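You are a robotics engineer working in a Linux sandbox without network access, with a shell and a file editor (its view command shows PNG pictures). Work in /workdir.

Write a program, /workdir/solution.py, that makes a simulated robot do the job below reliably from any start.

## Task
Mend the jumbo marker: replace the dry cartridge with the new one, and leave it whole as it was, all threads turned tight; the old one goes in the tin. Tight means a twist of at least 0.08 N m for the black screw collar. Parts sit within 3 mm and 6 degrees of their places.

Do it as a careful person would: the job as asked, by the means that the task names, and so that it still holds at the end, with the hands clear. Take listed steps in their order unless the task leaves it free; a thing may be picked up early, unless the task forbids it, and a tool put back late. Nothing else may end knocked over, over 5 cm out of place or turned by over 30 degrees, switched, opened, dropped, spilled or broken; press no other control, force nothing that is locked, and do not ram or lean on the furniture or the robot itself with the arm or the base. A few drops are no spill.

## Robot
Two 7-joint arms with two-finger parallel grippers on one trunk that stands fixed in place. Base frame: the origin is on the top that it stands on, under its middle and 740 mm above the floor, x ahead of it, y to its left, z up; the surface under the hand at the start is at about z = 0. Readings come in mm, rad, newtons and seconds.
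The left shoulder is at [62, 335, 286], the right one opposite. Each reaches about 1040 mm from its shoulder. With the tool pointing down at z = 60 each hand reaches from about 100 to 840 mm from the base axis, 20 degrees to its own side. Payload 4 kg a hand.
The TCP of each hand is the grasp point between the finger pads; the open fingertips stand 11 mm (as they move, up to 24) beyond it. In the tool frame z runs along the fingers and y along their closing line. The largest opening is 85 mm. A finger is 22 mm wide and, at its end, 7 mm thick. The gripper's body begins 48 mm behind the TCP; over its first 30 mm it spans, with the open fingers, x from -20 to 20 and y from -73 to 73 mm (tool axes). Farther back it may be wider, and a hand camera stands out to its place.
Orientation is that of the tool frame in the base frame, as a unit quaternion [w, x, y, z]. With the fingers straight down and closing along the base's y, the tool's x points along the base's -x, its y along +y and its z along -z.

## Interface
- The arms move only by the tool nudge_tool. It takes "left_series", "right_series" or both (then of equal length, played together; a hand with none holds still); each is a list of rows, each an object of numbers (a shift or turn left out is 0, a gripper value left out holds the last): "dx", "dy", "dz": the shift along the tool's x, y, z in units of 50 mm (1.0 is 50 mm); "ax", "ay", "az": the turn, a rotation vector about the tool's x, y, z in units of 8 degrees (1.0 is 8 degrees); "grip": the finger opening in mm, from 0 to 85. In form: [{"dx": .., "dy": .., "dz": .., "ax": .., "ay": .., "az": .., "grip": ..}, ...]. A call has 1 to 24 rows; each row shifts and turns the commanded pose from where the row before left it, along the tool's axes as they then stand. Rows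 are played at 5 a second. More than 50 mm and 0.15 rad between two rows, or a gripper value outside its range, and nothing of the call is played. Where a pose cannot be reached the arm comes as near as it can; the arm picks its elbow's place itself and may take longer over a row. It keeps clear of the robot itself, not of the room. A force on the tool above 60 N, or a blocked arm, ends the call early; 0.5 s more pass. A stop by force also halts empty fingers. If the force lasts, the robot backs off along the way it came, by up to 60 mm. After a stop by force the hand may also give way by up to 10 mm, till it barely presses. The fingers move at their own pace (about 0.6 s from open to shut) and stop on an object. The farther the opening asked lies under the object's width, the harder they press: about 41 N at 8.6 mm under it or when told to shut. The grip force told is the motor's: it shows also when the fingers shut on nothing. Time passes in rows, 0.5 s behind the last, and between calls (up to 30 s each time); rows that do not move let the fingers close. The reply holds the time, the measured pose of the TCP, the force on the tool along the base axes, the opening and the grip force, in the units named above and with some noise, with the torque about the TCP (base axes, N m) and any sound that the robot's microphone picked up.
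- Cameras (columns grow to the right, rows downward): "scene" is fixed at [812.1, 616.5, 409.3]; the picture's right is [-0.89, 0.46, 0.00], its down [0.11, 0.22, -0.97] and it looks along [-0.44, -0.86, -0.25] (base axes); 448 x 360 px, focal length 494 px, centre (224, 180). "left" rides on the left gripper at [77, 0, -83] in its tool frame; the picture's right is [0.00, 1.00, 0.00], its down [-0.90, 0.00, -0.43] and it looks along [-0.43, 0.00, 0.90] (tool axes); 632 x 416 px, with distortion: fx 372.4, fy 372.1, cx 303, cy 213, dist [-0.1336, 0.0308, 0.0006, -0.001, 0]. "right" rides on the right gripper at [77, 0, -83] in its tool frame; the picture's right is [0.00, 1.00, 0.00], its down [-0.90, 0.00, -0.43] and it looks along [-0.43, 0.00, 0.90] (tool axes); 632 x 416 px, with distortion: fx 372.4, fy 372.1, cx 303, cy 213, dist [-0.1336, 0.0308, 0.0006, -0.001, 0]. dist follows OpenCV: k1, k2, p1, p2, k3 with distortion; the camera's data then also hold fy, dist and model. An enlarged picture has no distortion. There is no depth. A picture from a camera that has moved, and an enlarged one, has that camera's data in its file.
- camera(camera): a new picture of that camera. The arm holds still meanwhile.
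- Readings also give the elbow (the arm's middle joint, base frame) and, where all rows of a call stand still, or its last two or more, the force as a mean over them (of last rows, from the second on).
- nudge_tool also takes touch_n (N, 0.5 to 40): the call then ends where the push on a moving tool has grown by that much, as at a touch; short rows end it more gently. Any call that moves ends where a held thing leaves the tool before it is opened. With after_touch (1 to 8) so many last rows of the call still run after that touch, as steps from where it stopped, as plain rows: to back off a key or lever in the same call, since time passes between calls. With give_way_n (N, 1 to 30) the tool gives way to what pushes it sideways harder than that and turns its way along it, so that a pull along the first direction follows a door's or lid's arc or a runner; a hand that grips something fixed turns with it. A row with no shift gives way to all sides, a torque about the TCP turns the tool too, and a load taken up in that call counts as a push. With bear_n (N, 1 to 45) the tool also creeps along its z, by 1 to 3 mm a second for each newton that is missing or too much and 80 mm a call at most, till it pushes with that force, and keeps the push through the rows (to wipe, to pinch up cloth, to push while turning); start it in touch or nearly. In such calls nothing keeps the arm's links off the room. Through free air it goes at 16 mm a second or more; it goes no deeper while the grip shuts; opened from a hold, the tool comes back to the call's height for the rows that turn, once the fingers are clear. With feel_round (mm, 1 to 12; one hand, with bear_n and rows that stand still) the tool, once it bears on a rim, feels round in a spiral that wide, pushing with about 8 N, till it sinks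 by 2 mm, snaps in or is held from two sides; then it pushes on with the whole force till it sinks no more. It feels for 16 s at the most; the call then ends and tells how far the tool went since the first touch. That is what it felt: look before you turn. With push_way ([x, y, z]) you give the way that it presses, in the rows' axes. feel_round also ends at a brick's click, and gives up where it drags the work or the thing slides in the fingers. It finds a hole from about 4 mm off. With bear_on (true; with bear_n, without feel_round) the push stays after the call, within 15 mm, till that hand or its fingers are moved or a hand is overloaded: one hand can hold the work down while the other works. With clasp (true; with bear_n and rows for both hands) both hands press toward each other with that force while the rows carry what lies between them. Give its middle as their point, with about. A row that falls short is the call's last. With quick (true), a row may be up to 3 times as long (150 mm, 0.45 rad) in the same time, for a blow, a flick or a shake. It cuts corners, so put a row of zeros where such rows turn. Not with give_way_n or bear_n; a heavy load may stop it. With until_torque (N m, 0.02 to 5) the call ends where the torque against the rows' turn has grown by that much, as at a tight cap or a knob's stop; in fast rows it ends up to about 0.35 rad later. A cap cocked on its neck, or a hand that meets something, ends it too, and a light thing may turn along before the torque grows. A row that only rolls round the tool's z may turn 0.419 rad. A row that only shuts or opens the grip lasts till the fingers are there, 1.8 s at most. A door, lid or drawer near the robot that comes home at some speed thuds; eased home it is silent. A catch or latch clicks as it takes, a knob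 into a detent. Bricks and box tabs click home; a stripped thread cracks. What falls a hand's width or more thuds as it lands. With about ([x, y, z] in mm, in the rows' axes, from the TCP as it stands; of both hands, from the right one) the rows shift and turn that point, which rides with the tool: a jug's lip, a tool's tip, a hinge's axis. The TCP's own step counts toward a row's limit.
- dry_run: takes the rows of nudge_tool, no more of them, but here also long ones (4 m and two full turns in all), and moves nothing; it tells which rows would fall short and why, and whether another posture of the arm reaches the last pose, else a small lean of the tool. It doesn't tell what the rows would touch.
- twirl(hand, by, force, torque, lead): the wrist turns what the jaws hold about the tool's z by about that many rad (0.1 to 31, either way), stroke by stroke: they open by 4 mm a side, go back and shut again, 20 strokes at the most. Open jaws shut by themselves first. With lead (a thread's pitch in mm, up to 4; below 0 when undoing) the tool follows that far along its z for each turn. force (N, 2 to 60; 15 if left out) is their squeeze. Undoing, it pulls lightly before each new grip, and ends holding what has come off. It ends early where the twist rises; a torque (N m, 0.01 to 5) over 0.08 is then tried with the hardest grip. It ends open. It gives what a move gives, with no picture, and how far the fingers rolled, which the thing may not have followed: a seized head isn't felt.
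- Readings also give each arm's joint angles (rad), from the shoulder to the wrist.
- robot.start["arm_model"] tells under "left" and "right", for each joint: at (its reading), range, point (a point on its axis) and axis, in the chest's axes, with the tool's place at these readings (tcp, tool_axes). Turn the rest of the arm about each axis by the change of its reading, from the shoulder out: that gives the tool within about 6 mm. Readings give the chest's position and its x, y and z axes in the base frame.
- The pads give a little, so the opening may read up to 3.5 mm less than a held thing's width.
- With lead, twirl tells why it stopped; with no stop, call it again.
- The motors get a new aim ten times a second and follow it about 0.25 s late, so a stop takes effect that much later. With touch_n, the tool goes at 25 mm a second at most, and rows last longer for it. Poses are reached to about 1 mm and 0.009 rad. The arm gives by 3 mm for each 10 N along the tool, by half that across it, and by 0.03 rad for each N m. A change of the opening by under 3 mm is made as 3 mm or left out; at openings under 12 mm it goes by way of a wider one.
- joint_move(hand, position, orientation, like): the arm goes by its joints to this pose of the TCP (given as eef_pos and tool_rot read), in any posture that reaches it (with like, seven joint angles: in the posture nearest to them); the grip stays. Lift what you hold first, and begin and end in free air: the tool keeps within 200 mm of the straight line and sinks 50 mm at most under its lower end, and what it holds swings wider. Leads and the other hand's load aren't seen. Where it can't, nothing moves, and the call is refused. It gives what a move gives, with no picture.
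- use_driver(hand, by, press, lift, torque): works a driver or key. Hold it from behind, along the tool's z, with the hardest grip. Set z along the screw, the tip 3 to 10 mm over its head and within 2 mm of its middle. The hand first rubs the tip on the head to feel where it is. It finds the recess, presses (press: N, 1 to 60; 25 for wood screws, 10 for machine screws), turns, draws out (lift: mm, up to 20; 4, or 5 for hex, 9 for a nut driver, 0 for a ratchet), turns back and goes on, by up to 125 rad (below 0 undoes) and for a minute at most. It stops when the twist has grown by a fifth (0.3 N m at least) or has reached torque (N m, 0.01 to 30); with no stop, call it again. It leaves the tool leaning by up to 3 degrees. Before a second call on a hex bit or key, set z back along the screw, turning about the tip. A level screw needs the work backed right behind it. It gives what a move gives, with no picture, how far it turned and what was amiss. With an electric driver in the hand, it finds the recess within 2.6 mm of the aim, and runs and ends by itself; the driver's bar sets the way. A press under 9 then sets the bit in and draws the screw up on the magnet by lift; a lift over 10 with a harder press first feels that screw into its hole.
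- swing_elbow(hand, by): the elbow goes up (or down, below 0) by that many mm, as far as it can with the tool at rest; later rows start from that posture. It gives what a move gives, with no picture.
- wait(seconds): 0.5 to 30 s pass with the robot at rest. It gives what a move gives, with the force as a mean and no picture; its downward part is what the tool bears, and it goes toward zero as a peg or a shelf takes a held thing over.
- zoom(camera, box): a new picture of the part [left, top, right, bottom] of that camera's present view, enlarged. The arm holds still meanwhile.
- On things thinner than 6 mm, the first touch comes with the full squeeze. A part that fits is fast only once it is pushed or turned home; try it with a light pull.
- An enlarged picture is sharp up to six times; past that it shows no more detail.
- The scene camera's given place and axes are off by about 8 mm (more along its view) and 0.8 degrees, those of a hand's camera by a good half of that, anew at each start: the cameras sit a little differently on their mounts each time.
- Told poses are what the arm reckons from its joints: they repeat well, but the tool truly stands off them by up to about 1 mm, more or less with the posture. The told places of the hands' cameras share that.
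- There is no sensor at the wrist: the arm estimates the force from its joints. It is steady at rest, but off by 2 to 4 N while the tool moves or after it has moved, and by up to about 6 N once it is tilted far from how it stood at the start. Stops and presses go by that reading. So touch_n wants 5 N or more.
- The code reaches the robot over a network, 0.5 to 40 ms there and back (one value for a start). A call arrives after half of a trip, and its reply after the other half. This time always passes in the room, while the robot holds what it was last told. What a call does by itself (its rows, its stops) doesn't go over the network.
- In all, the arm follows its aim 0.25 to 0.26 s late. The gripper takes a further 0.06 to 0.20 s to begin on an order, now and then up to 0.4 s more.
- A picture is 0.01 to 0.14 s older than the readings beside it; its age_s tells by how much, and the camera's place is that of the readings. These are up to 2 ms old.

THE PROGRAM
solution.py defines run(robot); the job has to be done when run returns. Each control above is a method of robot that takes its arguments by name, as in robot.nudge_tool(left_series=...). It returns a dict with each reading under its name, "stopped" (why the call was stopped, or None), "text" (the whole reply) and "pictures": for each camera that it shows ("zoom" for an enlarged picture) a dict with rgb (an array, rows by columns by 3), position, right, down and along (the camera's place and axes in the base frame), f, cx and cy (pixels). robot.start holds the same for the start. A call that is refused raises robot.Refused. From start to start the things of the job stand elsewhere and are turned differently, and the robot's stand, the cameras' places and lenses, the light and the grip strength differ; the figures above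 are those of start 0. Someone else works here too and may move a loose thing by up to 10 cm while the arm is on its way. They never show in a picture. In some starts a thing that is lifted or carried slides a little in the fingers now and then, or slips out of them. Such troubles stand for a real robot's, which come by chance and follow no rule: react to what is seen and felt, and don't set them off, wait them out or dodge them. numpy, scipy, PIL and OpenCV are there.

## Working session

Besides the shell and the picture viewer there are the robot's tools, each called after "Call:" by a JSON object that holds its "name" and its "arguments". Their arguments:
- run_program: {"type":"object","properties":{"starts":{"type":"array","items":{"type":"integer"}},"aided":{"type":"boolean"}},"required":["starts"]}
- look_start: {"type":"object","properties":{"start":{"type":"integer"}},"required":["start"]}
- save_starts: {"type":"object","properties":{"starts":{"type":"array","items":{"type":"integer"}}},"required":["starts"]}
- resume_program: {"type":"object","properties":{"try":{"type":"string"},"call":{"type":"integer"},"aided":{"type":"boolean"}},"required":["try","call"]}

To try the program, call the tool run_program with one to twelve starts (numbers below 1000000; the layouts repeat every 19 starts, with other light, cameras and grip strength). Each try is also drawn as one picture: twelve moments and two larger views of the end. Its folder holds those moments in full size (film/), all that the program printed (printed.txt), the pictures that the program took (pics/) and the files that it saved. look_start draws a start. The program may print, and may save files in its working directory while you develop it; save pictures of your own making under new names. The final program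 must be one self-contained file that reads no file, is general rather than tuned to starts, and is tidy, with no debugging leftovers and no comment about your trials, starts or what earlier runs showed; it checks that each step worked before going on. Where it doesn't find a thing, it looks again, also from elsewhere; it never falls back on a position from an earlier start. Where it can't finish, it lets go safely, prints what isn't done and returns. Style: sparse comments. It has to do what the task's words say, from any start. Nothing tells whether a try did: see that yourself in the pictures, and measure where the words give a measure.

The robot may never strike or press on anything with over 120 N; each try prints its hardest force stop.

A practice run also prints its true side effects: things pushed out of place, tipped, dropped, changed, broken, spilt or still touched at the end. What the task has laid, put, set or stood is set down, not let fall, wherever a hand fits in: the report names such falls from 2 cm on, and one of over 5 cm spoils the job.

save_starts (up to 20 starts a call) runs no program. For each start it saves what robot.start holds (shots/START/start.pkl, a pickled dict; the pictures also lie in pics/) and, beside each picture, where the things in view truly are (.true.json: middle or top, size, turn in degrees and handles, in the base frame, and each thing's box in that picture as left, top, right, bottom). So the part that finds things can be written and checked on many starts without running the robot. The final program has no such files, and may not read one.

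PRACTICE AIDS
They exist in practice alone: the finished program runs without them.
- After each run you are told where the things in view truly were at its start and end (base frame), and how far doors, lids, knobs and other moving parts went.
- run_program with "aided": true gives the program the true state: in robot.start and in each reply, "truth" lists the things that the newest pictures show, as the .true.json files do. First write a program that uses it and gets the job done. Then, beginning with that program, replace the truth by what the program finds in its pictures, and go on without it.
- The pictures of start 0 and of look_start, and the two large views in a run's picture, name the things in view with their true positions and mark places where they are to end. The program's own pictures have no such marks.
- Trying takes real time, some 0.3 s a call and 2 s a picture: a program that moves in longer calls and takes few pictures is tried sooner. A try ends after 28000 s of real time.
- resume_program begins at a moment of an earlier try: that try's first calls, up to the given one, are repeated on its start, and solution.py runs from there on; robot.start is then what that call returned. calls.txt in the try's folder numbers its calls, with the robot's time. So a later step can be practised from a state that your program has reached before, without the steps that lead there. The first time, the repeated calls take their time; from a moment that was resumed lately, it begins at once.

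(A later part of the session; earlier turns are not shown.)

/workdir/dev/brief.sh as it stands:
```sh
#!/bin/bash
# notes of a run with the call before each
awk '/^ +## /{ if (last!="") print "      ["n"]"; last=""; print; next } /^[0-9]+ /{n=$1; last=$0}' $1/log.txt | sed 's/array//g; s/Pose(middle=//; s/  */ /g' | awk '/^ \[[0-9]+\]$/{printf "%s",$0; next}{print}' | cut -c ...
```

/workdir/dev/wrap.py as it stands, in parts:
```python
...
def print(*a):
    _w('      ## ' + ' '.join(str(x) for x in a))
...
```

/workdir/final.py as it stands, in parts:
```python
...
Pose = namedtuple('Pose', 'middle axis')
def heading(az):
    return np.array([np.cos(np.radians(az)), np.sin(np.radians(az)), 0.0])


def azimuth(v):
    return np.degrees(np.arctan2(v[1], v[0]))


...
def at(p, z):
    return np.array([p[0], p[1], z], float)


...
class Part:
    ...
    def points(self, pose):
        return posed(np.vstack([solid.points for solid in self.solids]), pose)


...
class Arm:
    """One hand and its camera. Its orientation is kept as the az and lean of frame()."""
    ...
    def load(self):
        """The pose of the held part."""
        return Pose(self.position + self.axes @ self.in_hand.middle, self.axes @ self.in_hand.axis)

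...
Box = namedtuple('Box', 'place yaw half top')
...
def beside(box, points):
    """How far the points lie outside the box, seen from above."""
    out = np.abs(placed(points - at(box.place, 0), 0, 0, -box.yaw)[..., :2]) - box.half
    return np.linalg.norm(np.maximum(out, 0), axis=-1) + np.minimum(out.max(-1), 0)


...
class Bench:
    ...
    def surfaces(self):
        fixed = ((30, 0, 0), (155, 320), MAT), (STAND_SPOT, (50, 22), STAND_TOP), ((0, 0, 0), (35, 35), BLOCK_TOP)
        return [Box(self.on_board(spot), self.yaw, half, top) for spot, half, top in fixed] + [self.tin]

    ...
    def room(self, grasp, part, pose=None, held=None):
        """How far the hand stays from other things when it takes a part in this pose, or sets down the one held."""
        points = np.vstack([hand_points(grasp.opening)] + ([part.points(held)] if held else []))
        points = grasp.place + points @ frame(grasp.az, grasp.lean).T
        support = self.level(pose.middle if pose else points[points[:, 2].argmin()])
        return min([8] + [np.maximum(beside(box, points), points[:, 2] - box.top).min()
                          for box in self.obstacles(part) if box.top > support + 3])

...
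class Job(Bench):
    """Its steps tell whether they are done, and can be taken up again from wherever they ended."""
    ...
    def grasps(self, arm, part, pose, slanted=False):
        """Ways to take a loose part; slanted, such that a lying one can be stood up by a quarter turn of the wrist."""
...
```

Call:
{"name": "run_program", "arguments": {"starts": [100,101,102,103,104,105,106,107,108,109,110,111]}}

```text
start 100: the program ran to its end; ended at 445 s after 365 calls; force stops 0; side effects: none; picture: runs/035_start100/film.png
truly, at the start (base frame, mm): cartridge middle [424.0, 220.0, 69.0], turned 90.0 degrees; black screw collar middle [430.0, 50.0, 122.0], turned 90.0 degrees; jumbo marker cap middle [430.0, 50.0, 150.0], turned 90.0 degrees; tin top [460.0, -160.0, 13.0], turned 90.0 degrees; jumbo marker barrel middle [430.0, 50.0, 63.0], turned 90.0 degrees; jumbo marker leaflet middle [183.0, 52.0, 133.0], turned 92.0 degrees; tin middle [460.0, -160.0, 23.0], turned 90.0 degrees; refill work board middle [460.0, 50.0, 22.0], turned 90.0 degrees
truly, at the end (base frame, mm): cartridge middle [429.0, 49.0, 74.0], turned 90.0 degrees; felt nib middle [448.0, 185.0, 15.0], turned 79.0 degrees; black screw collar middle [554.0, 189.0, 30.0], turned -150.0 degrees; jumbo marker cap middle [380.0, 289.0, 27.0], turned 90.0 degrees; dry cartridge middle [458.0, -158.0, 23.0], turned 22.0 degrees; tin top [459.0, -160.0, 13.0], turned 90.0 degrees; jumbo marker barrel middle [429.0, 50.0, 63.0], turned 90.0 degrees; refill work board middle [459.0, 50.0, 22.0], turned 90.0 degrees; jumbo marker leaflet middle [183.0, 52.0, 133.0], turned 92.0 degrees; tin middle [459.0, -160.0, 23.0], turned 90.0 degrees

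start 101: the program ran to its end; ended at 511 s after 386 calls; force stops 0; side effects: none; picture: runs/035_start101/film.png
truly, at the start (base frame, mm): cartridge middle [424.0, 220.0, 69.0], turned 90.0 degrees; black screw collar middle [430.0, 50.0, 122.0], turned 90.0 degrees; jumbo marker cap middle [430.0, 50.0, 150.0], turned 90.0 degrees; tin top [460.0, -160.0, 13.0], turned 90.0 degrees; tin middle [460.0, -160.0, 23.0], turned 90.0 degrees; jumbo marker barrel middle [430.0, 50.0, 63.0], turned 90.0 degrees; jumbo marker leaflet middle [180.0, 9.0, 133.0], turned 87.0 degrees; refill work board middle [460.0, 50.0, 22.0], turned 90.0 degrees
truly, at the end (base frame, mm): black screw collar middle [431.0, 49.0, 122.0], turned -152.0 degrees; jumbo marker cap middle [431.0, 49.0, 150.0], turned 90.0 degrees; dry cartridge middle [460.0, -160.0, 23.0], turned 23.0 degrees; tin top [460.0, -160.0, 13.0], turned 90.0 degrees; jumbo marker barrel middle [431.0, 49.0, 63.0], turned 87.0 degrees; tin middle [460.0, -160.0, 23.0], turned 90.0 degrees; refill work board middle [460.0, 50.0, 22.0], turned 90.0 degrees; jumbo marker leaflet middle [180.0, 9.0, 133.0], turned 87.0 degrees

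start 102: the program ran to its end; ended at 488 s after 374 calls; force stops 0; side effects: none; picture: runs/035_start102/film.png
truly, at the start (base frame, mm): cartridge middle [474.0, 170.0, 69.0], turned 90.0 degrees; black screw collar middle [480.0, 0.0, 122.0], turned 90.0 degrees; jumbo marker cap middle [480.0, 0.0, 150.0], turned 90.0 degrees; tin top [510.0, -210.0, 13.0], turned 90.0 degrees; jumbo marker barrel middle [480.0, 0.0, 63.0], turned 90.0 degrees; jumbo marker leaflet middle [229.0, -17.0, 133.0], turned 88.0 degrees; refill work board middle [510.0, 0.0, 22.0], turned 90.0 degrees; tin middle [510.0, -210.0, 23.0], turned 90.0 degrees
truly, at the end (base frame, mm): black screw collar middle [480.0, -1.0, 122.0], turned -152.0 degrees; jumbo marker cap middle [480.0, -1.0, 150.0], turned 90.0 degrees; dry cartridge middle [506.0, -211.0, 23.0], turned 23.0 degrees; tin top [510.0, -210.0, 13.0], turned 90.0 degrees; jumbo marker barrel middle [480.0, -1.0, 63.0], turned 88.0 degrees; tin middle [510.0, -210.0, 23.0], turned 90.0 degrees; refill work board middle [510.0, 0.0, 22.0], turned 90.0 degrees; jumbo marker leaflet middle [229.0, -17.0, 133.0], turned 88.0 degrees

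start 103: the program ran to its end; ended at 513 s after 389 calls; force stops 0; side effects: none; picture: runs/035_start103/film.png
truly, at the start (base frame, mm): cartridge middle [424.0, 170.0, 69.0], turned 90.0 degrees; black screw collar middle [430.0, 0.0, 122.0], turned 90.0 degrees; jumbo marker cap middle [430.0, 0.0, 150.0], turned 90.0 degrees; tin top [460.0, -210.0, 13.0], turned 90.0 degrees; tin middle [460.0, -210.0, 23.0], turned 90.0 degrees; jumbo marker barrel middle [430.0, 0.0, 63.0], turned 90.0 degrees; refill work board middle [460.0, 0.0, 22.0], turned 90.0 degrees; jumbo marker leaflet middle [174.0, -28.0, 133.0], turned 88.0 degrees
truly, at the end (base frame, mm): black screw collar middle [430.0, -1.0, 122.0], turned -154.0 degrees; jumbo marker cap middle [430.0, -1.0, 150.0], turned 90.0 degrees; dry cartridge middle [457.0, -212.0, 23.0], turned 18.0 degrees; tin top [460.0, -211.0, 13.0], turned 90.0 degrees; jumbo marker barrel middle [430.0, -1.0, 63.0], turned 87.0 degrees; tin middle [460.0, -211.0, 23.0], turned 90.0 degrees; refill work board middle [460.0, -1.0, 22.0], turned 90.0 degrees; jumbo marker leaflet middle [174.0, -28.0, 133.0], turned 88.0 degrees

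start 104: the program ran to its end; ended at 509 s after 385 calls; force stops 0; side effects: none; picture: runs/035_start104/film.png
truly, at the start (base frame, mm): cartridge middle [424.0, 170.0, 69.0], turned 90.0 degrees; black screw collar middle [430.0, 0.0, 122.0], turned 90.0 degrees; jumbo marker cap middle [430.0, 0.0, 150.0], turned 90.0 degrees; tin top [460.0, -210.0, 13.0], turned 90.0 degrees; jumbo marker barrel middle [430.0, 0.0, 63.0], turned 90.0 degrees; refill work board middle [460.0, 0.0, 22.0], turned 90.0 degrees; jumbo marker leaflet middle [172.0, 25.0, 133.0], turned 92.0 degrees; tin middle [460.0, -210.0, 23.0], turned 90.0 degrees
truly, at the end (base frame, mm): black screw collar middle [430.0, -1.0, 122.0], turned -155.0 degrees; jumbo marker cap middle [430.0, -1.0, 150.0], turned 90.0 degrees; dry cartridge middle [463.0, -212.0, 23.0], turned 22.0 degrees; tin top [460.0, -211.0, 13.0], turned 90.0 degrees; jumbo marker barrel middle [430.0, -1.0, 63.0], turned 84.0 degrees; tin middle [460.0, -211.0, 23.0], turned 90.0 degrees; refill work board middle [460.0, -1.0, 22.0], turned 90.0 degrees; jumbo marker leaflet middle [172.0, 25.0, 133.0], turned 92.0 degrees

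start 105: the program ran to its end; ended at 505 s after 371 calls; force stops 0; side effects: none; picture: runs/035_start105/film.png
truly, at the start (base frame, mm): cartridge middle [424.0, 170.0, 69.0], turned 90.0 degrees; black screw collar middle [430.0, 0.0, 122.0], turned 90.0 degrees; jumbo marker cap middle [430.0, 0.0, 150.0], turned 90.0 degrees; tin top [460.0, -210.0, 13.0], turned 90.0 degrees; jumbo marker barrel middle [430.0, 0.0, 63.0], turned 90.0 degrees; refill work board middle [460.0, 0.0, 22.0], turned 90.0 degrees; tin middle [460.0, -210.0, 23.0], turned 90.0 degrees; jumbo marker leaflet middle [185.0, -15.0, 133.0], turned 89.0 degrees
truly, at the end (base frame, mm): black screw collar middle [431.0, -1.0, 122.0], turned -149.0 degrees; jumbo marker cap middle [431.0, -1.0, 150.0], turned 90.0 degrees; dry cartridge middle [457.0, -213.0, 23.0], turned 22.0 degrees; tin top [461.0, -210.0, 13.0], turned 90.0 degrees; jumbo marker barrel middle [431.0, -1.0, 63.0], turned 90.0 degrees; tin middle [461.0, -210.0, 23.0], turned 90.0 degrees; refill work board middle [461.0, 0.0, 22.0], turned 90.0 degrees; jumbo marker leaflet middle [185.0, -15.0, 133.0], turned 89.0 degrees

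start 106: the program ran to its end; ended at 10 s after 11 calls; force stops 0; side effects: none; picture: runs/035_start106/film.png
truly, at the start (base frame, mm): cartridge middle [424.0, 220.0, 69.0], turned 90.0 degrees; black screw collar middle [430.0, 50.0, 122.0], turned 90.0 degrees; jumbo marker cap middle [430.0, 50.0, 150.0], turned 90.0 degrees; tin top [460.0, -160.0, 13.0], turned 90.0 degrees; jumbo marker leaflet middle [179.0, -51.0, 133.0], turned 94.0 degrees; jumbo marker barrel middle [430.0, 50.0, 63.0], turned 90.0 degrees; tin middle [460.0, -160.0, 23.0], turned 90.0 degrees; refill work board middle [460.0, 50.0, 22.0], turned 90.0 degrees
truly, at the end (base frame, mm): cartridge middle [424.0, 220.0, 69.0], turned 90.0 degrees; black screw collar middle [430.0, 50.0, 122.0], turned 90.0 degrees; jumbo marker cap middle [430.0, 50.0, 150.0], turned 90.0 degrees; tin top [460.0, -160.0, 13.0], turned 90.0 degrees; jumbo marker barrel middle [430.0, 50.0, 63.0], turned 90.0 degrees; refill work board middle [460.0, 50.0, 22.0], turned 90.0 degrees; tin middle [460.0, -160.0, 23.0], turned 90.0 degrees; jumbo marker leaflet middle [179.0, -51.0, 133.0], turned 94.0 degrees

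start 107: the program ran to its end; ended at 638 s after 492 calls; force stops 0; side effects: none; picture: runs/035_start107/film.png
truly, at the start (base frame, mm): cartridge middle [424.0, 120.0, 69.0], turned 90.0 degrees; black screw collar middle [430.0, -50.0, 122.0], turned 90.0 degrees; jumbo marker cap middle [430.0, -50.0, 150.0], turned 90.0 degrees; tin top [460.0, -260.0, 13.0], turned 90.0 degrees; jumbo marker barrel middle [430.0, -50.0, 63.0], turned 90.0 degrees; tin middle [460.0, -260.0, 23.0], turned 90.0 degrees; refill work board middle [460.0, -50.0, 22.0], turned 90.0 degrees; jumbo marker leaflet middle [181.0, 7.0, 133.0], turned 93.0 degrees
truly, at the end (base frame, mm): black screw collar middle [430.0, -51.0, 122.0], turned -154.0 degrees; jumbo marker cap middle [430.0, -51.0, 150.0], turned 90.0 degrees; dry cartridge middle [461.0, -260.0, 23.0], turned 22.0 degrees; tin top [460.0, -260.0, 13.0], turned 90.0 degrees; jumbo marker barrel middle [430.0, -51.0, 63.0], turned 88.0 degrees; tin middle [460.0, -260.0, 23.0], turned 90.0 degrees; refill work board middle [460.0, -50.0, 22.0], turned 90.0 degrees; jumbo marker leaflet middle [181.0, 7.0, 133.0], turned 93.0 degrees

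start 108: the program ran to its end; ended at 503 s after 380 calls; force stops 0; side effects: none; picture: runs/035_start108/film.png
truly, at the start (base frame, mm): cartridge middle [424.0, 170.0, 69.0], turned 90.0 degrees; black screw collar middle [430.0, 0.0, 122.0], turned 90.0 degrees; jumbo marker cap middle [430.0, 0.0, 150.0], turned 90.0 degrees; tin top [460.0, -210.0, 13.0], turned 90.0 degrees; jumbo marker leaflet middle [189.0, -6.0, 133.0], turned 90.0 degrees; jumbo marker barrel middle [430.0, 0.0, 63.0], turned 90.0 degrees; tin middle [460.0, -210.0, 23.0], turned 90.0 degrees; refill work board middle [460.0, 0.0, 22.0], turned 90.0 degrees
truly, at the end (base frame, mm): black screw collar middle [429.0, -1.0, 122.0], turned -155.0 degrees; jumbo marker cap middle [429.0, -1.0, 150.0], turned 90.0 degrees; dry cartridge middle [456.0, -211.0, 23.0], turned 22.0 degrees; tin top [460.0, -210.0, 13.0], turned 90.0 degrees; jumbo marker barrel middle [429.0, -1.0, 63.0], turned 85.0 degrees; tin middle [460.0, -210.0, 23.0], turned 90.0 degrees; refill work board middle [460.0, -1.0, 22.0], turned 90.0 degrees; jumbo marker leaflet middle [189.0, -6.0, 133.0], turned 90.0 degrees

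start 109: the program ran to its end; ended at 522 s after 374 calls; force stops 0; side effects: none; picture: runs/035_start109/film.png
truly, at the start (base frame, mm): cartridge middle [424.0, 170.0, 69.0], turned 90.0 degrees; black screw collar middle [430.0, 0.0, 122.0], turned 90.0 degrees; jumbo marker cap middle [430.0, 0.0, 150.0], turned 90.0 degrees; tin top [460.0, -210.0, 13.0], turned 90.0 degrees; jumbo marker barrel middle [430.0, 0.0, 63.0], turned 90.0 degrees; jumbo marker leaflet middle [179.0, 12.0, 133.0], turned 90.0 degrees; tin middle [460.0, -210.0, 23.0], turned 90.0 degrees; refill work board middle [460.0, 0.0, 22.0], turned 90.0 degrees
truly, at the end (base frame, mm): black screw collar middle [431.0, 0.0, 122.0], turned -149.0 degrees; jumbo marker cap middle [431.0, 0.0, 150.0], turned 90.0 degrees; dry cartridge middle [460.0, -207.0, 23.0], turned 22.0 degrees; tin top [460.0, -210.0, 13.0], turned 90.0 degrees; jumbo marker barrel middle [431.0, 0.0, 63.0], turned 90.0 degrees; tin middle [460.0, -210.0, 23.0], turned 90.0 degrees; refill work board middle [460.0, 0.0, 22.0], turned 90.0 degrees; jumbo marker leaflet middle [179.0, 12.0, 133.0], turned 90.0 degrees

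start 110: the program ran to its end; ended at 568 s after 443 calls; force stops 0; side effects: none; picture: runs/035_start110/film.png
truly, at the start (base frame, mm): cartridge middle [424.0, 170.0, 69.0], turned 90.0 degrees; black screw collar middle [430.0, 0.0, 122.0], turned 90.0 degrees; jumbo marker cap middle [430.0, 0.0, 150.0], turned 90.0 degrees; tin top [460.0, -210.0, 13.0], turned 90.0 degrees; jumbo marker barrel middle [430.0, 0.0, 63.0], turned 90.0 degrees; refill work board middle [460.0, 0.0, 22.0], turned 90.0 degrees; jumbo marker leaflet middle [177.0, 16.0, 133.0], turned 93.0 degrees; tin middle [460.0, -210.0, 23.0], turned 90.0 degrees
truly, at the end (base frame, mm): black screw collar middle [429.0, 0.0, 122.0], turned -153.0 degrees; jumbo marker cap middle [429.0, 0.0, 150.0], turned 91.0 degrees; dry cartridge middle [459.0, -207.0, 23.0], turned 22.0 degrees; tin top [460.0, -210.0, 13.0], turned 90.0 degrees; jumbo marker barrel middle [429.0, 0.0, 63.0], turned 87.0 degrees; tin middle [460.0, -210.0, 23.0], turned 90.0 degrees; refill work board middle [460.0, 0.0, 22.0], turned 90.0 degrees; jumbo marker leaflet middle [177.0, 16.0, 133.0], turned 93.0 degrees

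start 111: the program ran to its end; ended at 497 s after 372 calls; force stops 0; side effects: none; picture: runs/035_start111/film.png
truly, at the start (base frame, mm): cartridge middle [424.0, 170.0, 69.0], turned 90.0 degrees; black screw collar middle [430.0, 0.0, 122.0], turned 90.0 degrees; jumbo marker cap middle [430.0, 0.0, 150.0], turned 90.0 degrees; tin top [460.0, -210.0, 13.0], turned 90.0 degrees; jumbo marker barrel middle [430.0, 0.0, 63.0], turned 90.0 degrees; tin middle [460.0, -210.0, 23.0], turned 90.0 degrees; refill work board middle [460.0, 0.0, 22.0], turned 90.0 degrees; jumbo marker leaflet middle [175.0, -2.0, 133.0], turned 88.0 degrees
truly, at the end (base frame, mm): black screw collar middle [431.0, -1.0, 122.0], turned -153.0 degrees; jumbo marker cap middle [431.0, -1.0, 150.0], turned 90.0 degrees; dry cartridge middle [461.0, -207.0, 23.0], turned 18.0 degrees; tin top [461.0, -210.0, 13.0], turned 90.0 degrees; jumbo marker barrel middle [431.0, -1.0, 63.0], turned 88.0 degrees; tin middle [461.0, -210.0, 23.0], turned 90.0 degrees; refill work board middle [461.0, 0.0, 22.0], turned 90.0 degrees; jumbo marker leaflet middle [175.0, -2.0, 133.0], turned 88.0 degrees
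```

```bash
cd /workdir && echo ---106 && cut -c1-200 runs/035_start106/log.txt && echo ---100 && dev/brief.sh runs/035_start100 170
```

```text
---106
start
1 nud r t1 [445.4,-165.1,330.2] az0.1 ln-0.1 F[0.7,0.6,2.2] Tz-0.14 w85.1 g0 oz371.4 J[0.2,0.3,-0.3,1.5,0.1,1.4,2.7] 
2 cam r
      ## tin 0.85811543 [ 456. -159.   36.] 88
3 dry l
4 nud l t4 [414.9,115.5,329.8] az0.0 ln0.1 F[-0.7,1.1,1.3] Tz0.0 w85.1 g0 oz330.6 J[1.4,0.6,1.6,1.5,-0.6,1.6,-3.1] 
5 cam l
6 nud l t6 [417.7,114.0,300.4] az27.0 ln0.3 F[-0.4,1.1,0.1] Tz0.12 w85.1 g0 oz330.4 J[1.3,1.1,2.1,1.6,-1.0,2.0,-3.1]  >> left hand out of reach, approached as far as the arm can: row 4 (row 4: joint 6
7 nud l t7 [417.0,114.6,299.4] az27.5 ln0.2 F[0.1,0.7,0.4] Tz0.07 w85.1 g0 oz330.5 J[1.3,1.1,2.1,1.6,-1.0,2.0,-3.1]  >> left hand out of reach, approached as far as the arm can: row 1 (row 1: joint 6,
8 nud l t8 [418.0,115.4,298.2] az27.5 ln0.2 F[0.1,1.1,0.8] Tz0.12 w85.1 g0 oz330.5 J[1.3,1.1,2.1,1.6,-1.0,2.0,-3.1]  >> left hand out of reach, approached as far as the arm can: row 1 (row 1: joint 6,
9 nud l t8 [416.9,116.0,298.1] az28.0 ln0.2 F[0.2,0.9,0.9] Tz0.03 w85.1 g0 oz330.5 J[1.3,1.1,2.1,1.6,-1.0,2.0,-3.1]  >> left hand out of reach, approached as far as the arm can: row 1 (row 1: joint 6,
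      ## Stopped: the left hand did not get to [423.0, 109.0, 250.0]. Not done: take off the cap, take off the collar, take off the nib, lay the dry cartridge in the tin, fit the new cartridge, fit th
10 nud l t9 [416.9,116.0,298.0] az28.0 ln0.2 F[0.2,0.9,0.8] Tz0.01 w85.1 g0 oz330.5 J[1.3,1.1,2.1,1.6,-1.0,2.0,-3.1] 
11 nud r t10 [445.0,-164.8,330.5] az0.1 ln0.0 F[0.9,0.6,2.2] Tz-0.16 w85.1 g0 oz298.0 J[0.2,0.3,-0.3,1.5,0.1,1.4,2.7] 
---100
 [2] ## tin 0.79554284 [ 455.81 -157.83 36. ] 88
 [16] ## survey [ -2.23 -1.52 5.63 -0.19 -0.17 -0.38 428.54 49.64 0.03 0.12 -0.03 0.03 0.16 -0.12 0.19] [0.99 1. 0.69 0.85 0.86]
 [25] ## right [-5.72 -1.15 12.42 -0.33 -0.1 -0.27] [1. 0.86 0.75 0.68]
 [31] ## sight cap [-2.12 -0.49 0.14] 0.9925925925925926
 [41] ## reseat -0.4000000000000057 -0.5999999999999943
 [47] ## inspect cap [-0.01 -0.21 0.18] [ 0.3 -0.63] 0.6944444444444444
 [58] ## sight collar [-1.37 -0.15 0.13] 0.5780346820809249
 [87] ## reseat -0.30000000000001137 -0.29999999999999716
 [93] ## inspect collar [-0.42 -0.5 -0.12] [-0.81 -0.49] 0.6336633663366337
 [106] ## sight nib [-1.42 -0.33 0.24] 1.0
 [115] ## reseat -0.4000000000000057 -0.29999999999999716
 [121] ## inspect nib [-0.05 0.25 0.69] [-1.12 -0.23] 0.9714285714285714
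 [126] ## inspect nib [ 0.06 -0.16 -0.08] [-1.21 -0.42] 0.8571428571428571
 [138] ## sight dry cartridge [-0.97 -0.54 0.06] 0.7066666666666667
 [147] ## lost dry cartridge [427.5 48.5 174.1]
 [153] ## sight dry cartridge [-1.55 -1.2 14.51] 0.7755102040816326
 [157] ## sight dry cartridge [-1.54 -1.22 14.52] 0.7959183673469388
 [166] ## reseat 5.100000000000023 0.09999999999999432
 [171] ## inspect dry cartridge [ 0.07 -0.18 0.09] [-0.97 -0.44] 0.6203208556149733
 [175] ## inspect dry cartridge [-0.05 0.09 -2.4 ] [-1.87 -0.42] 0.5769230769230769
 [182] ## tin 0.65880376 [ 456.81 -161.83 36. ] 92
 [184] ## tin 0.6063722 [ 457.81 -160.83 36. ] 92
 [193] ## tin 0.83418447 [ 456.31 -162.33 36. ] 92
 [195] ## in tin ([ 456.21, -159.45, 23.04]), axis=([-0.37, 0.93, -0. ])) 0.9098360655737705
 [199] ## board [-0.51 -0.24 0.04] [0.79 0.82]
 [211] ## refind new cartridge [-0.48 -0.56 -0.01] 0.8026315789473685
 [223] ## inspect new cartridge [-0.15 -0.17 0.64] [-0.85 0.07] 0.7105263157894737
 [227] ## inspect new cartridge [ 0.52 0.3 -0.41] [-0.6 0.19] 0.7644787644787645
 [239] ## sight new cartridge [-1.34 -0.07 33.53] 0.8597560975609756
 [248] ## sight new cartridge [-0.47 -0.55 0.1 ] 0.7533333333333333
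 [251] ## refind nib [-0.01 -0.04 -0. ] 0.7
 [263] ## lost nib [428. 48.5 209.6]
 [268] ## sight nib [ 1.76 -0.41 10.9 ] 0.12837837837837837
 [272] ## sight nib [ 1.77 -0.39 10.8 ] 0.1506849315068493
 [284] ## spotted nib 0.8557306 [446. 185. 15.] 172
 [294] ## examined ([446.28, 184.73, 15.95]), axis=([-0.98, 0.19, -0. ])) 0.9811320754716981
 [304] ## votes [0.99 0. 0.62 0. ] ([446.17, 184.78, 15.93]), axis=([-0.98, 0.19, -0.01])) 0.7882736156351792
 [307] ## refind nib [0.27 0.31 0. ] 0.9743589743589743
 [310] ## refind nib [ 0.18 -0.28 0. ] 0.975
 [313] ## refind cap [-0.17 -1.36 -0.02] 1.0
 [329] ## lost cap [379.18 288.97 26.88]
 [336] ## spotted cap 0.9040318 [379.68 289.47 24.2 ] 4
 [346] ## examined ([378.27, 288.43, 27.31]), axis=([-0., -0., 1.])) 1.0
 [356] ## votes [ 1. 0. 0.66 -0.19] ([378.32, 288.49, 27.22]), axis=([ 0., -0., 1.])) 1.0
 [359] ## refind nib [-0.12 0.28 0. ] 1.0
 [362] ## refind nib [-0.01 0.07 0. ] 1.0
 ## Stopped: the nib lies where it cannot be taken. Not done: fit the nib, fit the collar, fit the cap.
```

View /workdir/runs/035_start100/film.png

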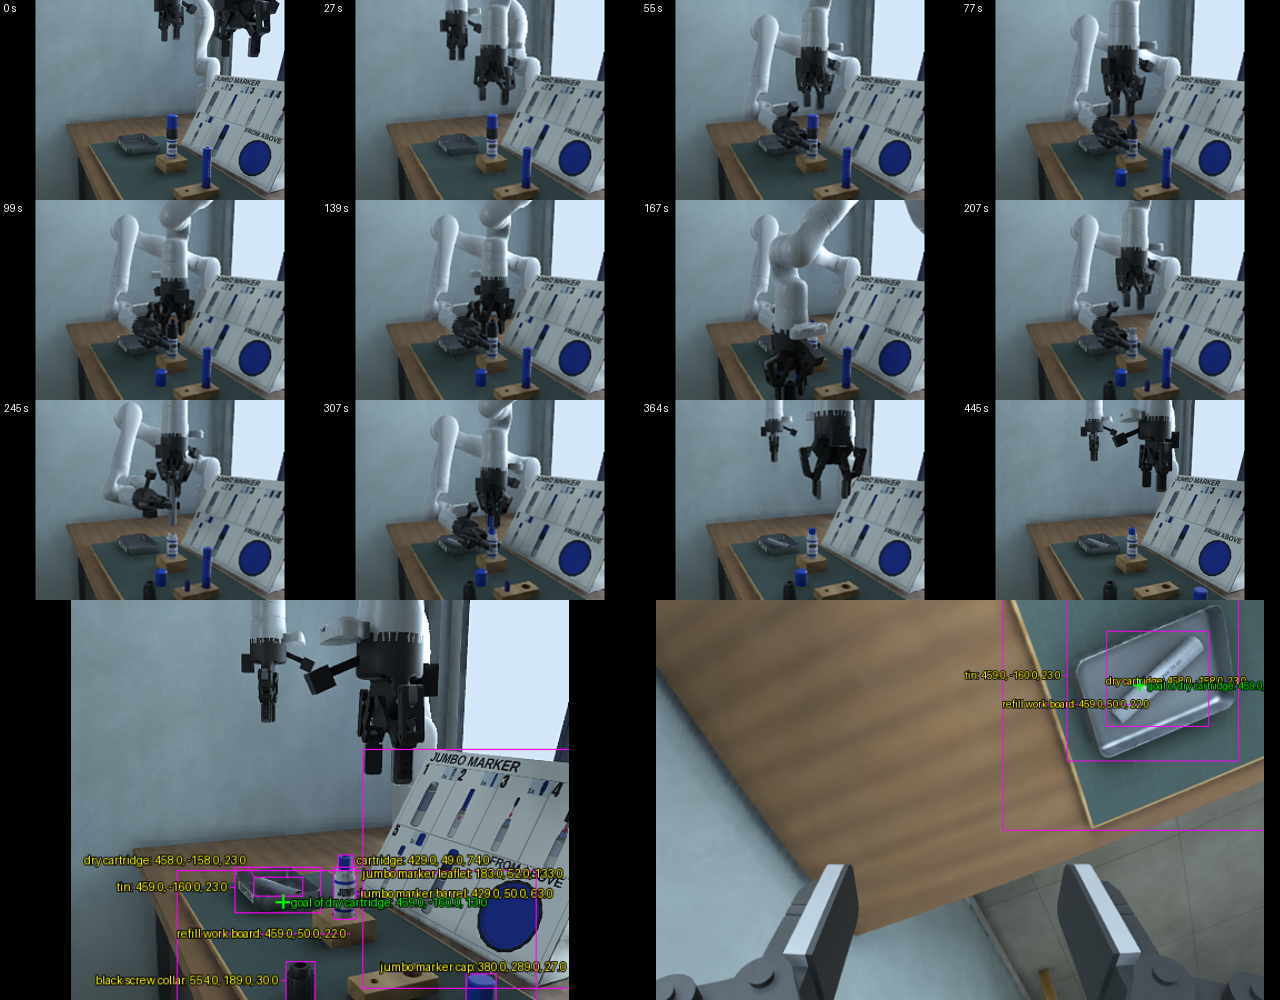

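```bash
cd /workdir && sed -n '/^251 /,/^266 /p' runs/035_start100/log.txt | cut -c1-330; sed -n '/^140 /,/^150 /p' runs/035_start100/log.txt | cut -c1-330; ls runs/035_start100/pics | tail -30; for s in 101 102 103 104 105 107 108 109 110 111; do echo == $s; grep -h '## lost\|Stopped' runs/035_start$s/log.txt; grep -c 'joi l' runs/035_start$s/log.txt; done
```

```text
251 cam l
      ## refind nib [-0.01 -0.04 -0.  ] 0.7
252 dry l
253 dry l
254 nud l t327 [474.4,220.0,209.5] az15.1 ln-0.0 F[0.1,0.2,0.2] Tz0.16 w27.6 g0 oz81.1 J[-0.1,0.4,-0.6,1.7,0.3,1.1,2.4] 
255 nud l t329 [475.1,220.2,86.8] az15.1 ln0.1 F[1.5,0.3,0.6] Tz0.17 w27.6 g0 oz81.1 J[-0.1,0.6,-0.5,1.9,0.4,0.7,2.3] 
256 nud l t331 [474.9,220.7,56.1] az15.1 ln-0.0 F[1.7,-0.2,-0.7] Tz0.15 w27.6 g0 oz81.1 J[-0.0,0.7,-0.4,1.9,0.4,0.7,2.2] touch=8
257 nud l t332 [474.9,220.8,55.9] az15.1 ln-0.0 F[1.5,-0.1,-0.9] Tz0.15 w27.6 g0 oz81.1 J[-0.0,0.7,-0.4,1.9,0.4,0.7,2.2] 
258 nud l t333 [474.4,219.7,56.0] az15.1 ln-0.0 F[1.0,-0.1,-1.1] Tz0.12 w27.6 g0 oz81.1 J[-0.0,0.7,-0.4,1.9,0.4,0.7,2.2] 
259 nud l t334 [474.4,219.7,56.0] az15.1 ln-0.0 F[1.1,-0.1,-0.8] Tz0.11 w11.6 g16 oz81.1 J[-0.0,0.7,-0.4,1.9,0.4,0.7,2.2] 
260 nud l t336 [474.3,219.5,80.0] az15.1 ln-0.0 F[0.6,0.3,0.2] Tz0.07 w11.6 g18 oz81.2 J[-0.1,0.6,-0.5,1.9,0.4,0.7,2.2] 
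261 nud l t337 [473.7,220.0,210.6] az14.9 ln0.0 F[0.6,0.2,-1.2] Tz-0.01 w11.6 g18 oz81.2 J[-0.1,0.4,-0.6,1.7,0.3,1.1,2.4] 
262 dry l
263 nud l t339 [428.0,48.5,209.6] az15.1 ln0.0 F[0.2,0.1,-0.2] Tz0.11 w10.0 g0 oz81.1 J[0.3,0.5,-0.6,1.6,0.3,1.1,1.9]  >> heard: thud | stopped in row 5 (left hand): the held thing left the tool; the commanded pose is now the measured one
      ## lost nib [428.   48.5 209.6]
264 nud l t340 [428.1,48.3,209.6] az15.1 ln0.0 F[-0.5,0.1,-1.1] Tz0.11 w28.0 g0 oz81.2 J[0.3,0.5,-0.6,1.6,0.3,1.1,1.9] 
265 dry l
266 nud l t341 [428.4,49.4,209.6] az15.1 ln0.0 F[-0.5,0.6,-0.3] Tz0.12 w50.0 g0 oz81.2 J[0.3,0.5,-0.6,1.6,0.3,1.1,1.9] 
140 nud l t208 [428.1,48.2,210.0] az14.7 ln0.3 F[-0.2,-0.2,-1.3] Tz0.15 w35.6 g0 oz81.7 J[0.3,0.5,-0.5,1.6,0.3,1.1,2.0] 
141 nud l t209 [428.4,48.4,162.0] az14.7 ln0.3 F[-1.0,0.5,1.4] Tz0.08 w35.6 g0 oz81.7 J[0.3,0.6,-0.5,1.7,0.3,1.0,2.0] 
142 nud l t212 [428.1,48.1,137.7] az14.7 ln0.3 F[0.9,-0.2,1.3] Tz0.03 w35.6 g0 oz81.7 J[0.3,0.6,-0.5,1.7,0.3,0.9,1.9] touch=8
143 nud l t212 [428.1,48.1,137.8] az14.7 ln0.3 F[0.8,0.1,1.1] Tz0.04 w35.6 g0 oz81.7 J[0.3,0.6,-0.5,1.7,0.3,0.9,1.9] 
144 nud l t213 [428.1,48.1,137.7] az14.7 ln0.3 F[0.8,0.0,1.0] Tz0.03 w35.6 g0 oz81.7 J[0.3,0.6,-0.5,1.7,0.3,0.9,1.9] 
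145 nud l t214 [428.2,48.3,139.0] az14.7 ln0.3 F[0.7,-0.7,-0.3] Tz0.01 w35.6 g0 oz81.7 J[0.3,0.6,-0.5,1.7,0.3,0.9,1.9] 
146 nud l t215 [428.2,48.5,139.2] az14.8 ln0.2 F[0.7,0.4,0.5] Tz-0.04 w19.6 g36 oz81.7 J[0.3,0.6,-0.5,1.7,0.3,0.9,1.9] 
147 nud l t217 [427.5,48.5,174.1] az14.7 ln0.3 F[1.9,0.1,0.3] Tz0.11 w0.0 g29 oz81.8 J[0.3,0.5,-0.5,1.6,0.3,1.0,2.0]  >> stopped in row 9 (left hand): the held thing left the tool; the commanded pose is now the measured one
      ## lost dry cartridge [427.5  48.5 174.1]
148 nud l t218 [427.6,48.6,174.1] az14.7 ln0.3 F[1.9,0.0,0.1] Tz0.12 w36.0 g0 oz81.8 J[0.3,0.5,-0.5,1.6,0.3,1.0,2.0] 
149 nud l t219 [427.3,48.2,210.4] az14.7 ln0.3 F[1.1,-0.5,-0.2] Tz0.14 w36.0 g0 oz81.8 J[0.3,0.5,-0.5,1.6,0.3,1.1,2.0] 
150 dry l
339_zoom.json
339_zoom.png
343_left.json
343_left.png
346_left.json
346_left.png
349_left.json
349_left.png
373_left.json
373_left.png
377_left.json
377_left.png
378_zoom.json
378_zoom.png
382_left.json
382_left.png
383_zoom.json
383_zoom.png
387_left.json
387_left.png
388_zoom.json
388_zoom.png
393_left.json
393_left.png
394_zoom.json
394_zoom.png
397_left.json
397_left.png
400_left.json
400_left.png
== 101
0
== 102
0
== 103
0
== 104
0
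== 105
0
== 107
      ## lost collar [380.08 190.17  25.94]
0
== 108
0
== 109
0
== 110
      ## lost collar [554.81 141.81  29.46]
0
== 111
0
```

```bash
cd /workdir && python3 - <<'E'
import re,glob,numpy as np,pickle
np.set_printoptions(precision=1,suppress=True,linewidth=200)
for f in sorted(glob.glob('runs/035_*/log.txt')):
    J={'l':[],'r':[]}
    for l in open(f):
        m=re.match(r'\d+ \w+ ([lr]) .* J(\[[^\]]*\])',l)
        if m: J[m[1]].append(eval(m[2]))
    a=np.array(J['l']); print(f[5:17],'first',a[0],'min',a.min(0),'max',a.max(0))
for f in sorted(glob.glob('shots/*/start.pkl'),key=lambda s:int(s.split('/')[1])):
    s=pickle.load(open(f,'rb')); print(f.split('/')[1],np.array(s['left_joint angles']),np.array(s['right_joint angles']), np.array(s['left_eef_pos']), np.array(s['right_eef_pos']))
print(s['arm_model']['left']['range'],s['arm_model']['right']['range'])
E
```

```text
035_start100 first [ 2.3 -0.6  1.2  1.5  0.6  1.9  2.2] min [-0.3 -0.6 -0.8  1.4 -0.6  0.3 -2.1] max [2.3 0.9 1.2 2.3 0.6 1.9 3. ]
035_start101 first [-0.2  0.5 -1.1  1.4  0.5  1.5  2.3] min [-0.5  0.3 -1.2  1.4 -0.3  0.7 -2.3] max [0.9 1.  0.4 2.  0.9 1.5 2.3]
035_start102 first [ 0.2  0.5 -0.6  1.2  0.3  1.5  2.4] min [-0.1  0.4 -0.7  1.1 -0.6  0.8 -2.2] max [1.1 1.  0.7 1.8 0.6 1.5 2.4]
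035_start103 first [ 0.3  0.4 -0.5  1.4  0.2  1.4  2.4] min [-0.1  0.3 -0.8  1.3 -0.6  0.7 -2.3] max [1.2 0.9 0.8 2.  0.6 1.4 2.4]
035_start104 first [ 0.   0.4 -0.7  1.4  0.2  1.4  2.5] min [-0.2  0.4 -0.9  1.3 -0.5  0.7 -2.3] max [1.1 0.9 0.7 1.9 0.7 1.5 2.5]
035_start105 first [ 0.3  0.4 -0.5  1.3  0.2  1.5  2.4] min [-0.1  0.3 -0.8  1.3 -0.6  0.7 -2.3] max [1.2 0.9 0.8 1.9 0.6 1.5 2.4]
035_start106 first [ 1.4  0.6  1.6  1.5 -0.6  1.6 -3.1] min [ 1.3  0.6  1.6  1.5 -1.   1.6 -3.1] max [ 1.4  1.1  2.1  1.6 -0.6  2.  -3.1]
035_start107 first [ 0.1  0.3 -0.5  1.4  0.2  1.4  2.5] min [-0.9  0.2 -1.4  1.1 -0.6  0.4 -2.4] max [1.2 1.  0.7 2.2 0.7 1.5 3.1]
035_start108 first [ 0.5  0.4 -0.2  1.3  0.1  1.4  2.4] min [ 0.2  0.3 -0.5  1.3 -0.9  0.6 -2.1] max [1.3 1.  1.1 2.  0.4 1.4 2.5]
035_start109 first [ 0.2  0.4 -0.6  1.3  0.2  1.5  2.3] min [-0.2  0.3 -0.8  1.3 -0.5  0.7 -2.3] max [1.1 0.9 0.7 1.9 0.6 1.5 2.4]
035_start110 first [-0.1  0.3 -0.8  1.5  0.2  1.4  2.5] min [-0.2  0.3 -1.   0.4 -0.5  0.7 -2.4] max [1.1 1.1 0.6 1.9 0.7 1.7 2.9]
035_start111 first [ 0.2  0.4 -0.6  1.4  0.2  1.5  2.3] min [-0.2  0.3 -0.8  1.3 -0.5  0.7 -2.3] max [1.1 0.9 0.7 1.9 0.7 1.5 2.4]
0 [ 0.5  0.  -0.1  1.6  0.   1.5  2.6] [-0.2  0.2 -0.7  1.4  0.1  1.6  2.7] [335.2 170.7 386.5] [ 412.5 -203.1  388.6]
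1 [ 0.2  0.1 -0.4  1.5  0.   1.6  2.5] [ 0.5 -0.  -0.   1.7  0.   1.5  2.6] [352.6 131.7 397.1] [ 328.3 -183.4  374.3]
2 [ 0.   0.3 -0.6  1.5  0.2  1.4  2.5] [-0.6  0.5 -1.2  1.4  0.5  1.5  2.5] [435.9 145.7 325.7] [ 479.6 -255.7  335.4]
3 [ 0.2  0.3 -0.3  1.5  0.1  1.4  2.6] [ 0.2  0.1 -0.5  1.5  0.   1.6  2.5] [437.8 140.6 330.3] [ 346.5 -146.2  395.3]
4 [ 0.2  0.1 -0.4  1.5  0.   1.6  2.6] [ 0.3  0.1 -0.4  1.4  0.1  1.6  2.5] [345.2 149.3 391.1] [ 355.6 -121.7  402.1]
5 [-0.2  0.2 -0.7  1.5  0.1  1.5  2.7] [ 0.   0.4 -0.7  1.5  0.2  1.4  2.4] [413.5 201.6 359. ] [ 441.  -128.4  317.7]
6 [ 0.4  0.  -0.1  1.5  0.   1.6  2.6] [-0.1  0.3 -0.8  1.4  0.2  1.5  2.5] [336.6 167.6 421.6] [ 431.6 -159.6  351.8]
7 [-0.1  0.3 -0.7  1.5  0.2  1.4  2.5] [ 0.2  0.1 -0.4  1.5  0.   1.6  2.5] [435.5 147.4 323.1] [ 351.3 -135.   394.8]
8 [ 0.3  0.1 -0.3  1.4  0.   1.7  2.5] [-0.5  0.4 -1.3  1.4  0.4  1.6  2.4] [349.2 139.4 420.8] [ 415.5 -196.7  380.1]
9 [-0.1  0.2 -0.5  1.5  0.1  1.5  2.7] [ 0.2  0.1 -0.4  1.5  0.   1.6  2.5] [410.2 207.9 358.8] [ 351.6 -133.7  396.1]
10 [-0.   0.3 -0.6  1.4  0.1  1.5  2.6] [ 0.5 -0.   0.   1.5 -0.   1.6  2.6] [428.7 166.3 354.8] [ 330.1 -180.6  419.7]
11 [ 0.3  0.  -0.3  1.5  0.   1.6  2.6] [ 0.   0.4 -0.7  1.4  0.2  1.4  2.4] [338.6 163.2 411.7] [ 443.4 -121.6  322.3]
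12 [ 0.7  0.1  0.   1.4 -0.   1.6  2.5] [-0.6  0.6 -1.3  1.4  0.6  1.6  2.4] [361.4 106.1 401.6] [ 480.9 -252.8  324.1]
13 [ 0.2  0.1 -0.5  1.5  0.1  1.5  2.5] [ 0.2  0.1 -0.5  1.4  0.   1.6  2.5] [355.4 123.6 367. ] [ 350.4 -136.8  405.4]
14 [-0.1  0.3 -0.8  1.4  0.2  1.5  2.5] [ 0.1  0.1 -0.5  1.5  0.   1.5  2.5] [430.  162.3 355. ] [ 344.9 -149.9  386.9]
15 [ 0.   0.3 -0.6  1.4  0.2  1.5  2.5] [-0.5  0.5 -1.2  1.4  0.5  1.5  2.5] [435.2 148.4 360.9] [ 483.1 -248.8  330.9]
16 [ 0.1  0.3 -0.5  1.4  0.1  1.4  2.5] [ 0.4  0.  -0.2  1.5  0.   1.7  2.6] [435.7 144.9 335. ] [ 337.2 -166.8  422. ]
17 [ 0.4  0.  -0.2  1.5  0.   1.6  2.6] [ 0.8  0.6  1.2  1.6 -0.6  1.3 -2.6] [339.3 161.8 408.1] [ 498.9 -335.6  244.1]
18 [ 0.7  0.2  0.   1.3 -0.   1.7  2.5] [ 2.2 -0.6  1.3  1.7  0.5  1.6  2.2] [362.3 102.2 418.3] [ 382.2 -255.4  351.4]
19 [-0.1  0.2 -0.5  1.6  0.1  1.4  2.7] [-0.1  0.3 -0.7  1.5  0.2  1.4  2.5] [414.1 200.  337.9] [ 429.3 -164.6  330.9]
20 [ 0.4  0.  -0.2  1.5  0.   1.6  2.6] [-0.6  0.5 -1.2  1.4  0.5  1.5  2.5] [336.9 167.7 403.7] [ 477.5 -259.8  336.7]
21 [ 0.2  0.1 -0.4  1.4  0.   1.6  2.6] [-0.6  0.3 -1.2  1.5  0.3  1.5  2.5] [343.6 155.2 422.1] [ 406.5 -215.1  358.7]
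22 [-0.1  0.2 -0.6  1.4  0.1  1.6  2.6] [ 0.2  0.1 -0.5  1.4  0.   1.6  2.5] [424.2 178.1 380.7] [ 349.3 -140.4  415.9]
23 [ 0.3  0.1 -0.3  1.5  0.   1.6  2.5] [ 0.   0.3 -0.5  1.4  0.1  1.5  2.6] [350.8 136.3 400.4] [ 428.7 -165.7  361.9]
24 [ 2.3 -0.7  1.1  1.6  0.7  1.8  2.1] [ 0.2  0.1 -0.5  1.5  0.1  1.5  2.5] [383.7 253.4 377.2] [ 353.9 -128.1  369.1]
25 [ 2.3 -0.8  1.4  1.6  0.8  1.7  2.2] [ 0.1  0.4 -0.6  1.4  0.2  1.4  2.4] [460.5 288.6 327.3] [ 444.2 -115.9  320.7]
26 [ 0.4  0.1 -0.2  1.4  0.   1.6  2.5] [-0.4  0.4 -0.9  1.5  0.3  1.4  2.7] [358.9 113.6 405.2] [ 478.1 -258.6  321. ]
27 [ 0.2  0.1 -0.4  1.5  0.   1.6  2.6] [ 0.3  0.  -0.3  1.5  0.   1.6  2.6] [344.9 149.6 409.8] [ 341.  -158.9  415.7]
28 [-0.   0.2 -0.5  1.5  0.1  1.5  2.6] [-0.1  0.3 -0.8  1.5  0.2  1.4  2.5] [423.9 178.2 357.5] [ 430.5 -160.9  324.2]
29 [ 0.   0.4 -0.7  1.5  0.2  1.4  2.5] [-0.   0.3 -0.7  1.4  0.2  1.4  2.5] [438.4 136.6 315.3] [ 435.8 -147.4  336.3]
30 [ 0.5  0.  -0.1  1.6  0.   1.5  2.6] [-0.   0.3 -0.7  1.4  0.2  1.5  2.5] [335.2 170.4 382.2] [ 437.1 -140.5  344.2]
31 [ 0.3  0.1 -0.4  1.5  0.   1.6  2.5] [ 1.4 -0.2  0.8  1.6  0.1  1.6  2.5] [350.6 136.1 394.2] [ 312.  -210.4  409.5]
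32 [-0.5  0.3 -1.1  1.4  0.3  1.6  2.5] [-0.2  0.2 -0.7  1.6  0.2  1.4  2.6] [412.6 201.2 381.2] [ 413.8 -200.7  329.2]
33 [-0.1  0.3 -0.6  1.6  0.2  1.4  2.6] [-0.3  0.3 -1.   1.5  0.3  1.5  2.5] [426.1 173.  318.7] [ 422.7 -181.4  343. ]
34 [ 0.3  0.1 -0.4  1.4  0.1  1.6  2.5] [ 0.5 -0.   0.   1.5  0.   1.6  2.6] [358.4 114.9 393.5] [ 332.2 -176.3  422. ]
35 [-0.   0.2 -0.5  1.5  0.1  1.5  2.7] [ 0.3  0.1 -0.4  1.5  0.1  1.5  2.5] [419.6 189.2 354.1] [ 354.5 -125.2  379.3]
36 [ 0.4  0.  -0.1  1.5  0.   1.6  2.6] [ 0.7  0.5  1.1  1.6 -0.5  1.3 -2.6] [332.2 176.9 418.9] [ 499.1 -335.2  244.4]
37 [ 0.1  0.3 -0.9  1.3  0.3  1.6  2.2] [-0.6  0.6 -1.4  1.4  0.6  1.6  2.4] [370.9  65.7 388.8] [ 475.4 -263.3  334.5]
55 [ 2.3 -0.5  1.4  1.6  0.5  1.6  2.3] [ 0.7  0.4  1.1  1.3 -0.4  1.6 -2.8] [403.7 220.4 364.8] [ 499.  -335.4  364.5]
[[-3.05433, 3.05433], [-2.19911, 2.19911], [-3.05433, 3.05433], [0.03491, 2.53073], [-3.05433, 3.05433], [-2.04204, 2.04204], [-3.05433, 3.05433]] [[-3.05433, 3.05433], [-2.19911, 2.19911], [-3.05433, 3.05433], [0.03491, 2.53073], [-3.05433, 3.05433], [-2.04204, 2.04204], [-3.05433, 3.05433]]
```

```bash
cd /workdir && cat > dev/cover.py <<'E'
import sys, importlib.util, numpy as np
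spec = importlib.util.spec_from_file_location('f', '/workdir/final.py'); f = importlib.util.module_from_spec(spec); spec.loader.exec_module(f)
class A:
    az = 15; roll = 135
    in_range = f.Arm.in_range
j = f.Job.__new__(f.Job)
j.origin = j.post = np.array([430., 0, 0]); j.yaw = 0; j.steady = False
j.tin = f.Box(np.array([460., -210, 0]), 0, f.TIN_HALF, f.TIN_FLOOR)
rng = np.random.default_rng(0)
part = getattr(f, sys.argv[1]); N = int(sys.argv[2])
boxes = j.surfaces()[1:3]
res = []
while len(res) < N:
    box = boxes[rng.integers(2)]
    pose = f.Pose(f.at(box.place + rng.uniform(-130, 130, 3), f.MAT + part.radius), f.heading(rng.uniform(0, 360)))
    gap = f.beside(box, part.points(pose)).min()
    if not 0 < gap < 14 or min(f.beside(b, pose.middle + np.outer(np.linspace(-.5, .5, 20) * part.length, pose.axis)).min() for b in boxes) < part.radius * .3: continue
    j.loose = {part: pose}
    gs = j.grasps(A(), part, pose)
    best = -99; kb = None
    for k, g in enumerate(gs):
        r = j.room(g, part, pose)
        if r > best: best, kb = r, k
        if r >= 4: break
    res.append((best, gap, kb, box is boxes[0], *(pose.middle - box.place)[:2], f.azimuth(pose.axis)))
res = np.array(res); np.set_printoptions(precision=1, suppress=True, linewidth=200)
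print(sys.argv[1], 'grasps', len(gs), 'room>1: %.2f' % (res[:, 0] > 1).mean(), 'room>2: %.2f' % (res[:, 0] > 2).mean())
if len(sys.argv) > 3: print(res[res[:, 0] <= 1][:12])
E
nproc; for p in NIB CAP COLLAR NEW; do (timeout 550 python3 dev/cover.py $p 100 v > /tmp/c_$p.txt &) ; done; sleep 100; cat /tmp/c_*.txt
```

```text
2
CAP grasps 144 room>1: 0.81 room>2: 0.79
[[   0.5    2.8  143.     0.    48.2   39.1  140. ]
 [  -2.6    3.9   59.     0.   -60.8   10.1  -24.8]
 [  -0.1    7.3  143.     0.    60.3   29.7 -101.1]
 [  -6.8    0.7  143.     0.    54.8  -10.3  -75.7]
 [  -4.3    4.4  142.     0.   -53.1   24.8  -95. ]
 [  -2.9    3.2   22.     0.   -59.6  -32.3  126.7]
 [  -2.1   11.6   11.     0.   -53.6   46.9 -114.9]
 [  -3.6    2.1  142.     0.   -53.     2.8   87.7]
 [  -8.5    0.7   51.     0.   -55.4    5.5 -106.9]
 [  -1.8    7.1   51.     0.   -62.2   -2.  -108.5]
 [  -5.6    0.7  142.     0.   -52.1   -8.4   85.5]
 [   0.9   11.1  141.     0.   -61.    41.7   52.8]]
COLLAR grasps 144 room>1: 0.86 room>2: 0.85
[[  -2.6    2.6   25.     0.   -60.8   10.1  -24.8]
 [  -0.1    7.5  143.     0.    60.3   29.7 -101.1]
 [  -4.3    2.7  142.     0.   -53.1   24.8  -95. ]
 [  -3.1    4.    50.     0.   -59.6  -32.3  126.7]
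 [  -7.5    0.1  142.     0.   -53.7  -11.3  -68.6]
 [  -2.     7.8   27.     0.   -53.6   46.9 -114.9]
 [  -3.6    1.3  142.     0.   -53.     2.8   87.7]
 [  -2.     5.2   51.     0.   -62.2   -2.  -108.5]
 [  -5.6    0.1  142.     0.   -52.1   -8.4   85.5]
 [   0.9    8.5  141.     0.   -61.    41.7   52.8]
 [  -0.8    0.5   78.     0.    -6.9   61.2   40.9]
 [   0.8    4.9  143.     0.     5.6  -59.  -171.8]]
NEW grasps 140 room>1: 1.00 room>2: 0.99
[]
NIB grasps 144 room>1: 0.67 room>2: 0.65
[[   0.5    6.2  143.     0.    48.2   39.1  140. ]
 [  -0.5    8.8   63.     0.   -60.8   10.1  -24.8]
 [  -0.2   11.5   51.     0.    54.8  -10.3  -75.7]
 [  -0.3    3.1  142.     1.    60.3    6.8   80.1]
 [  -0.2   11.5   86.     0.   -53.1   24.8  -95. ]
 [  -3.6    8.9  110.     0.   -53.7  -11.3  -68.6]
 [  -1.1    2.5   78.     0.   -13.3  -54.3  -52.8]
 [  -3.6   11.6  142.     0.   -53.     2.8   87.7]
 [  -4.2    2.9  140.     0.   -42.4  -41.4  163.5]
 [  -1.8    4.3  141.     0.   -40.2   49.9 -107.4]
 [  -1.9   11.4  107.     0.   -55.4    5.5 -106.9]
 [  -4.4    7.5   50.     0.   -10.8  -49.3 -173.9]]
```

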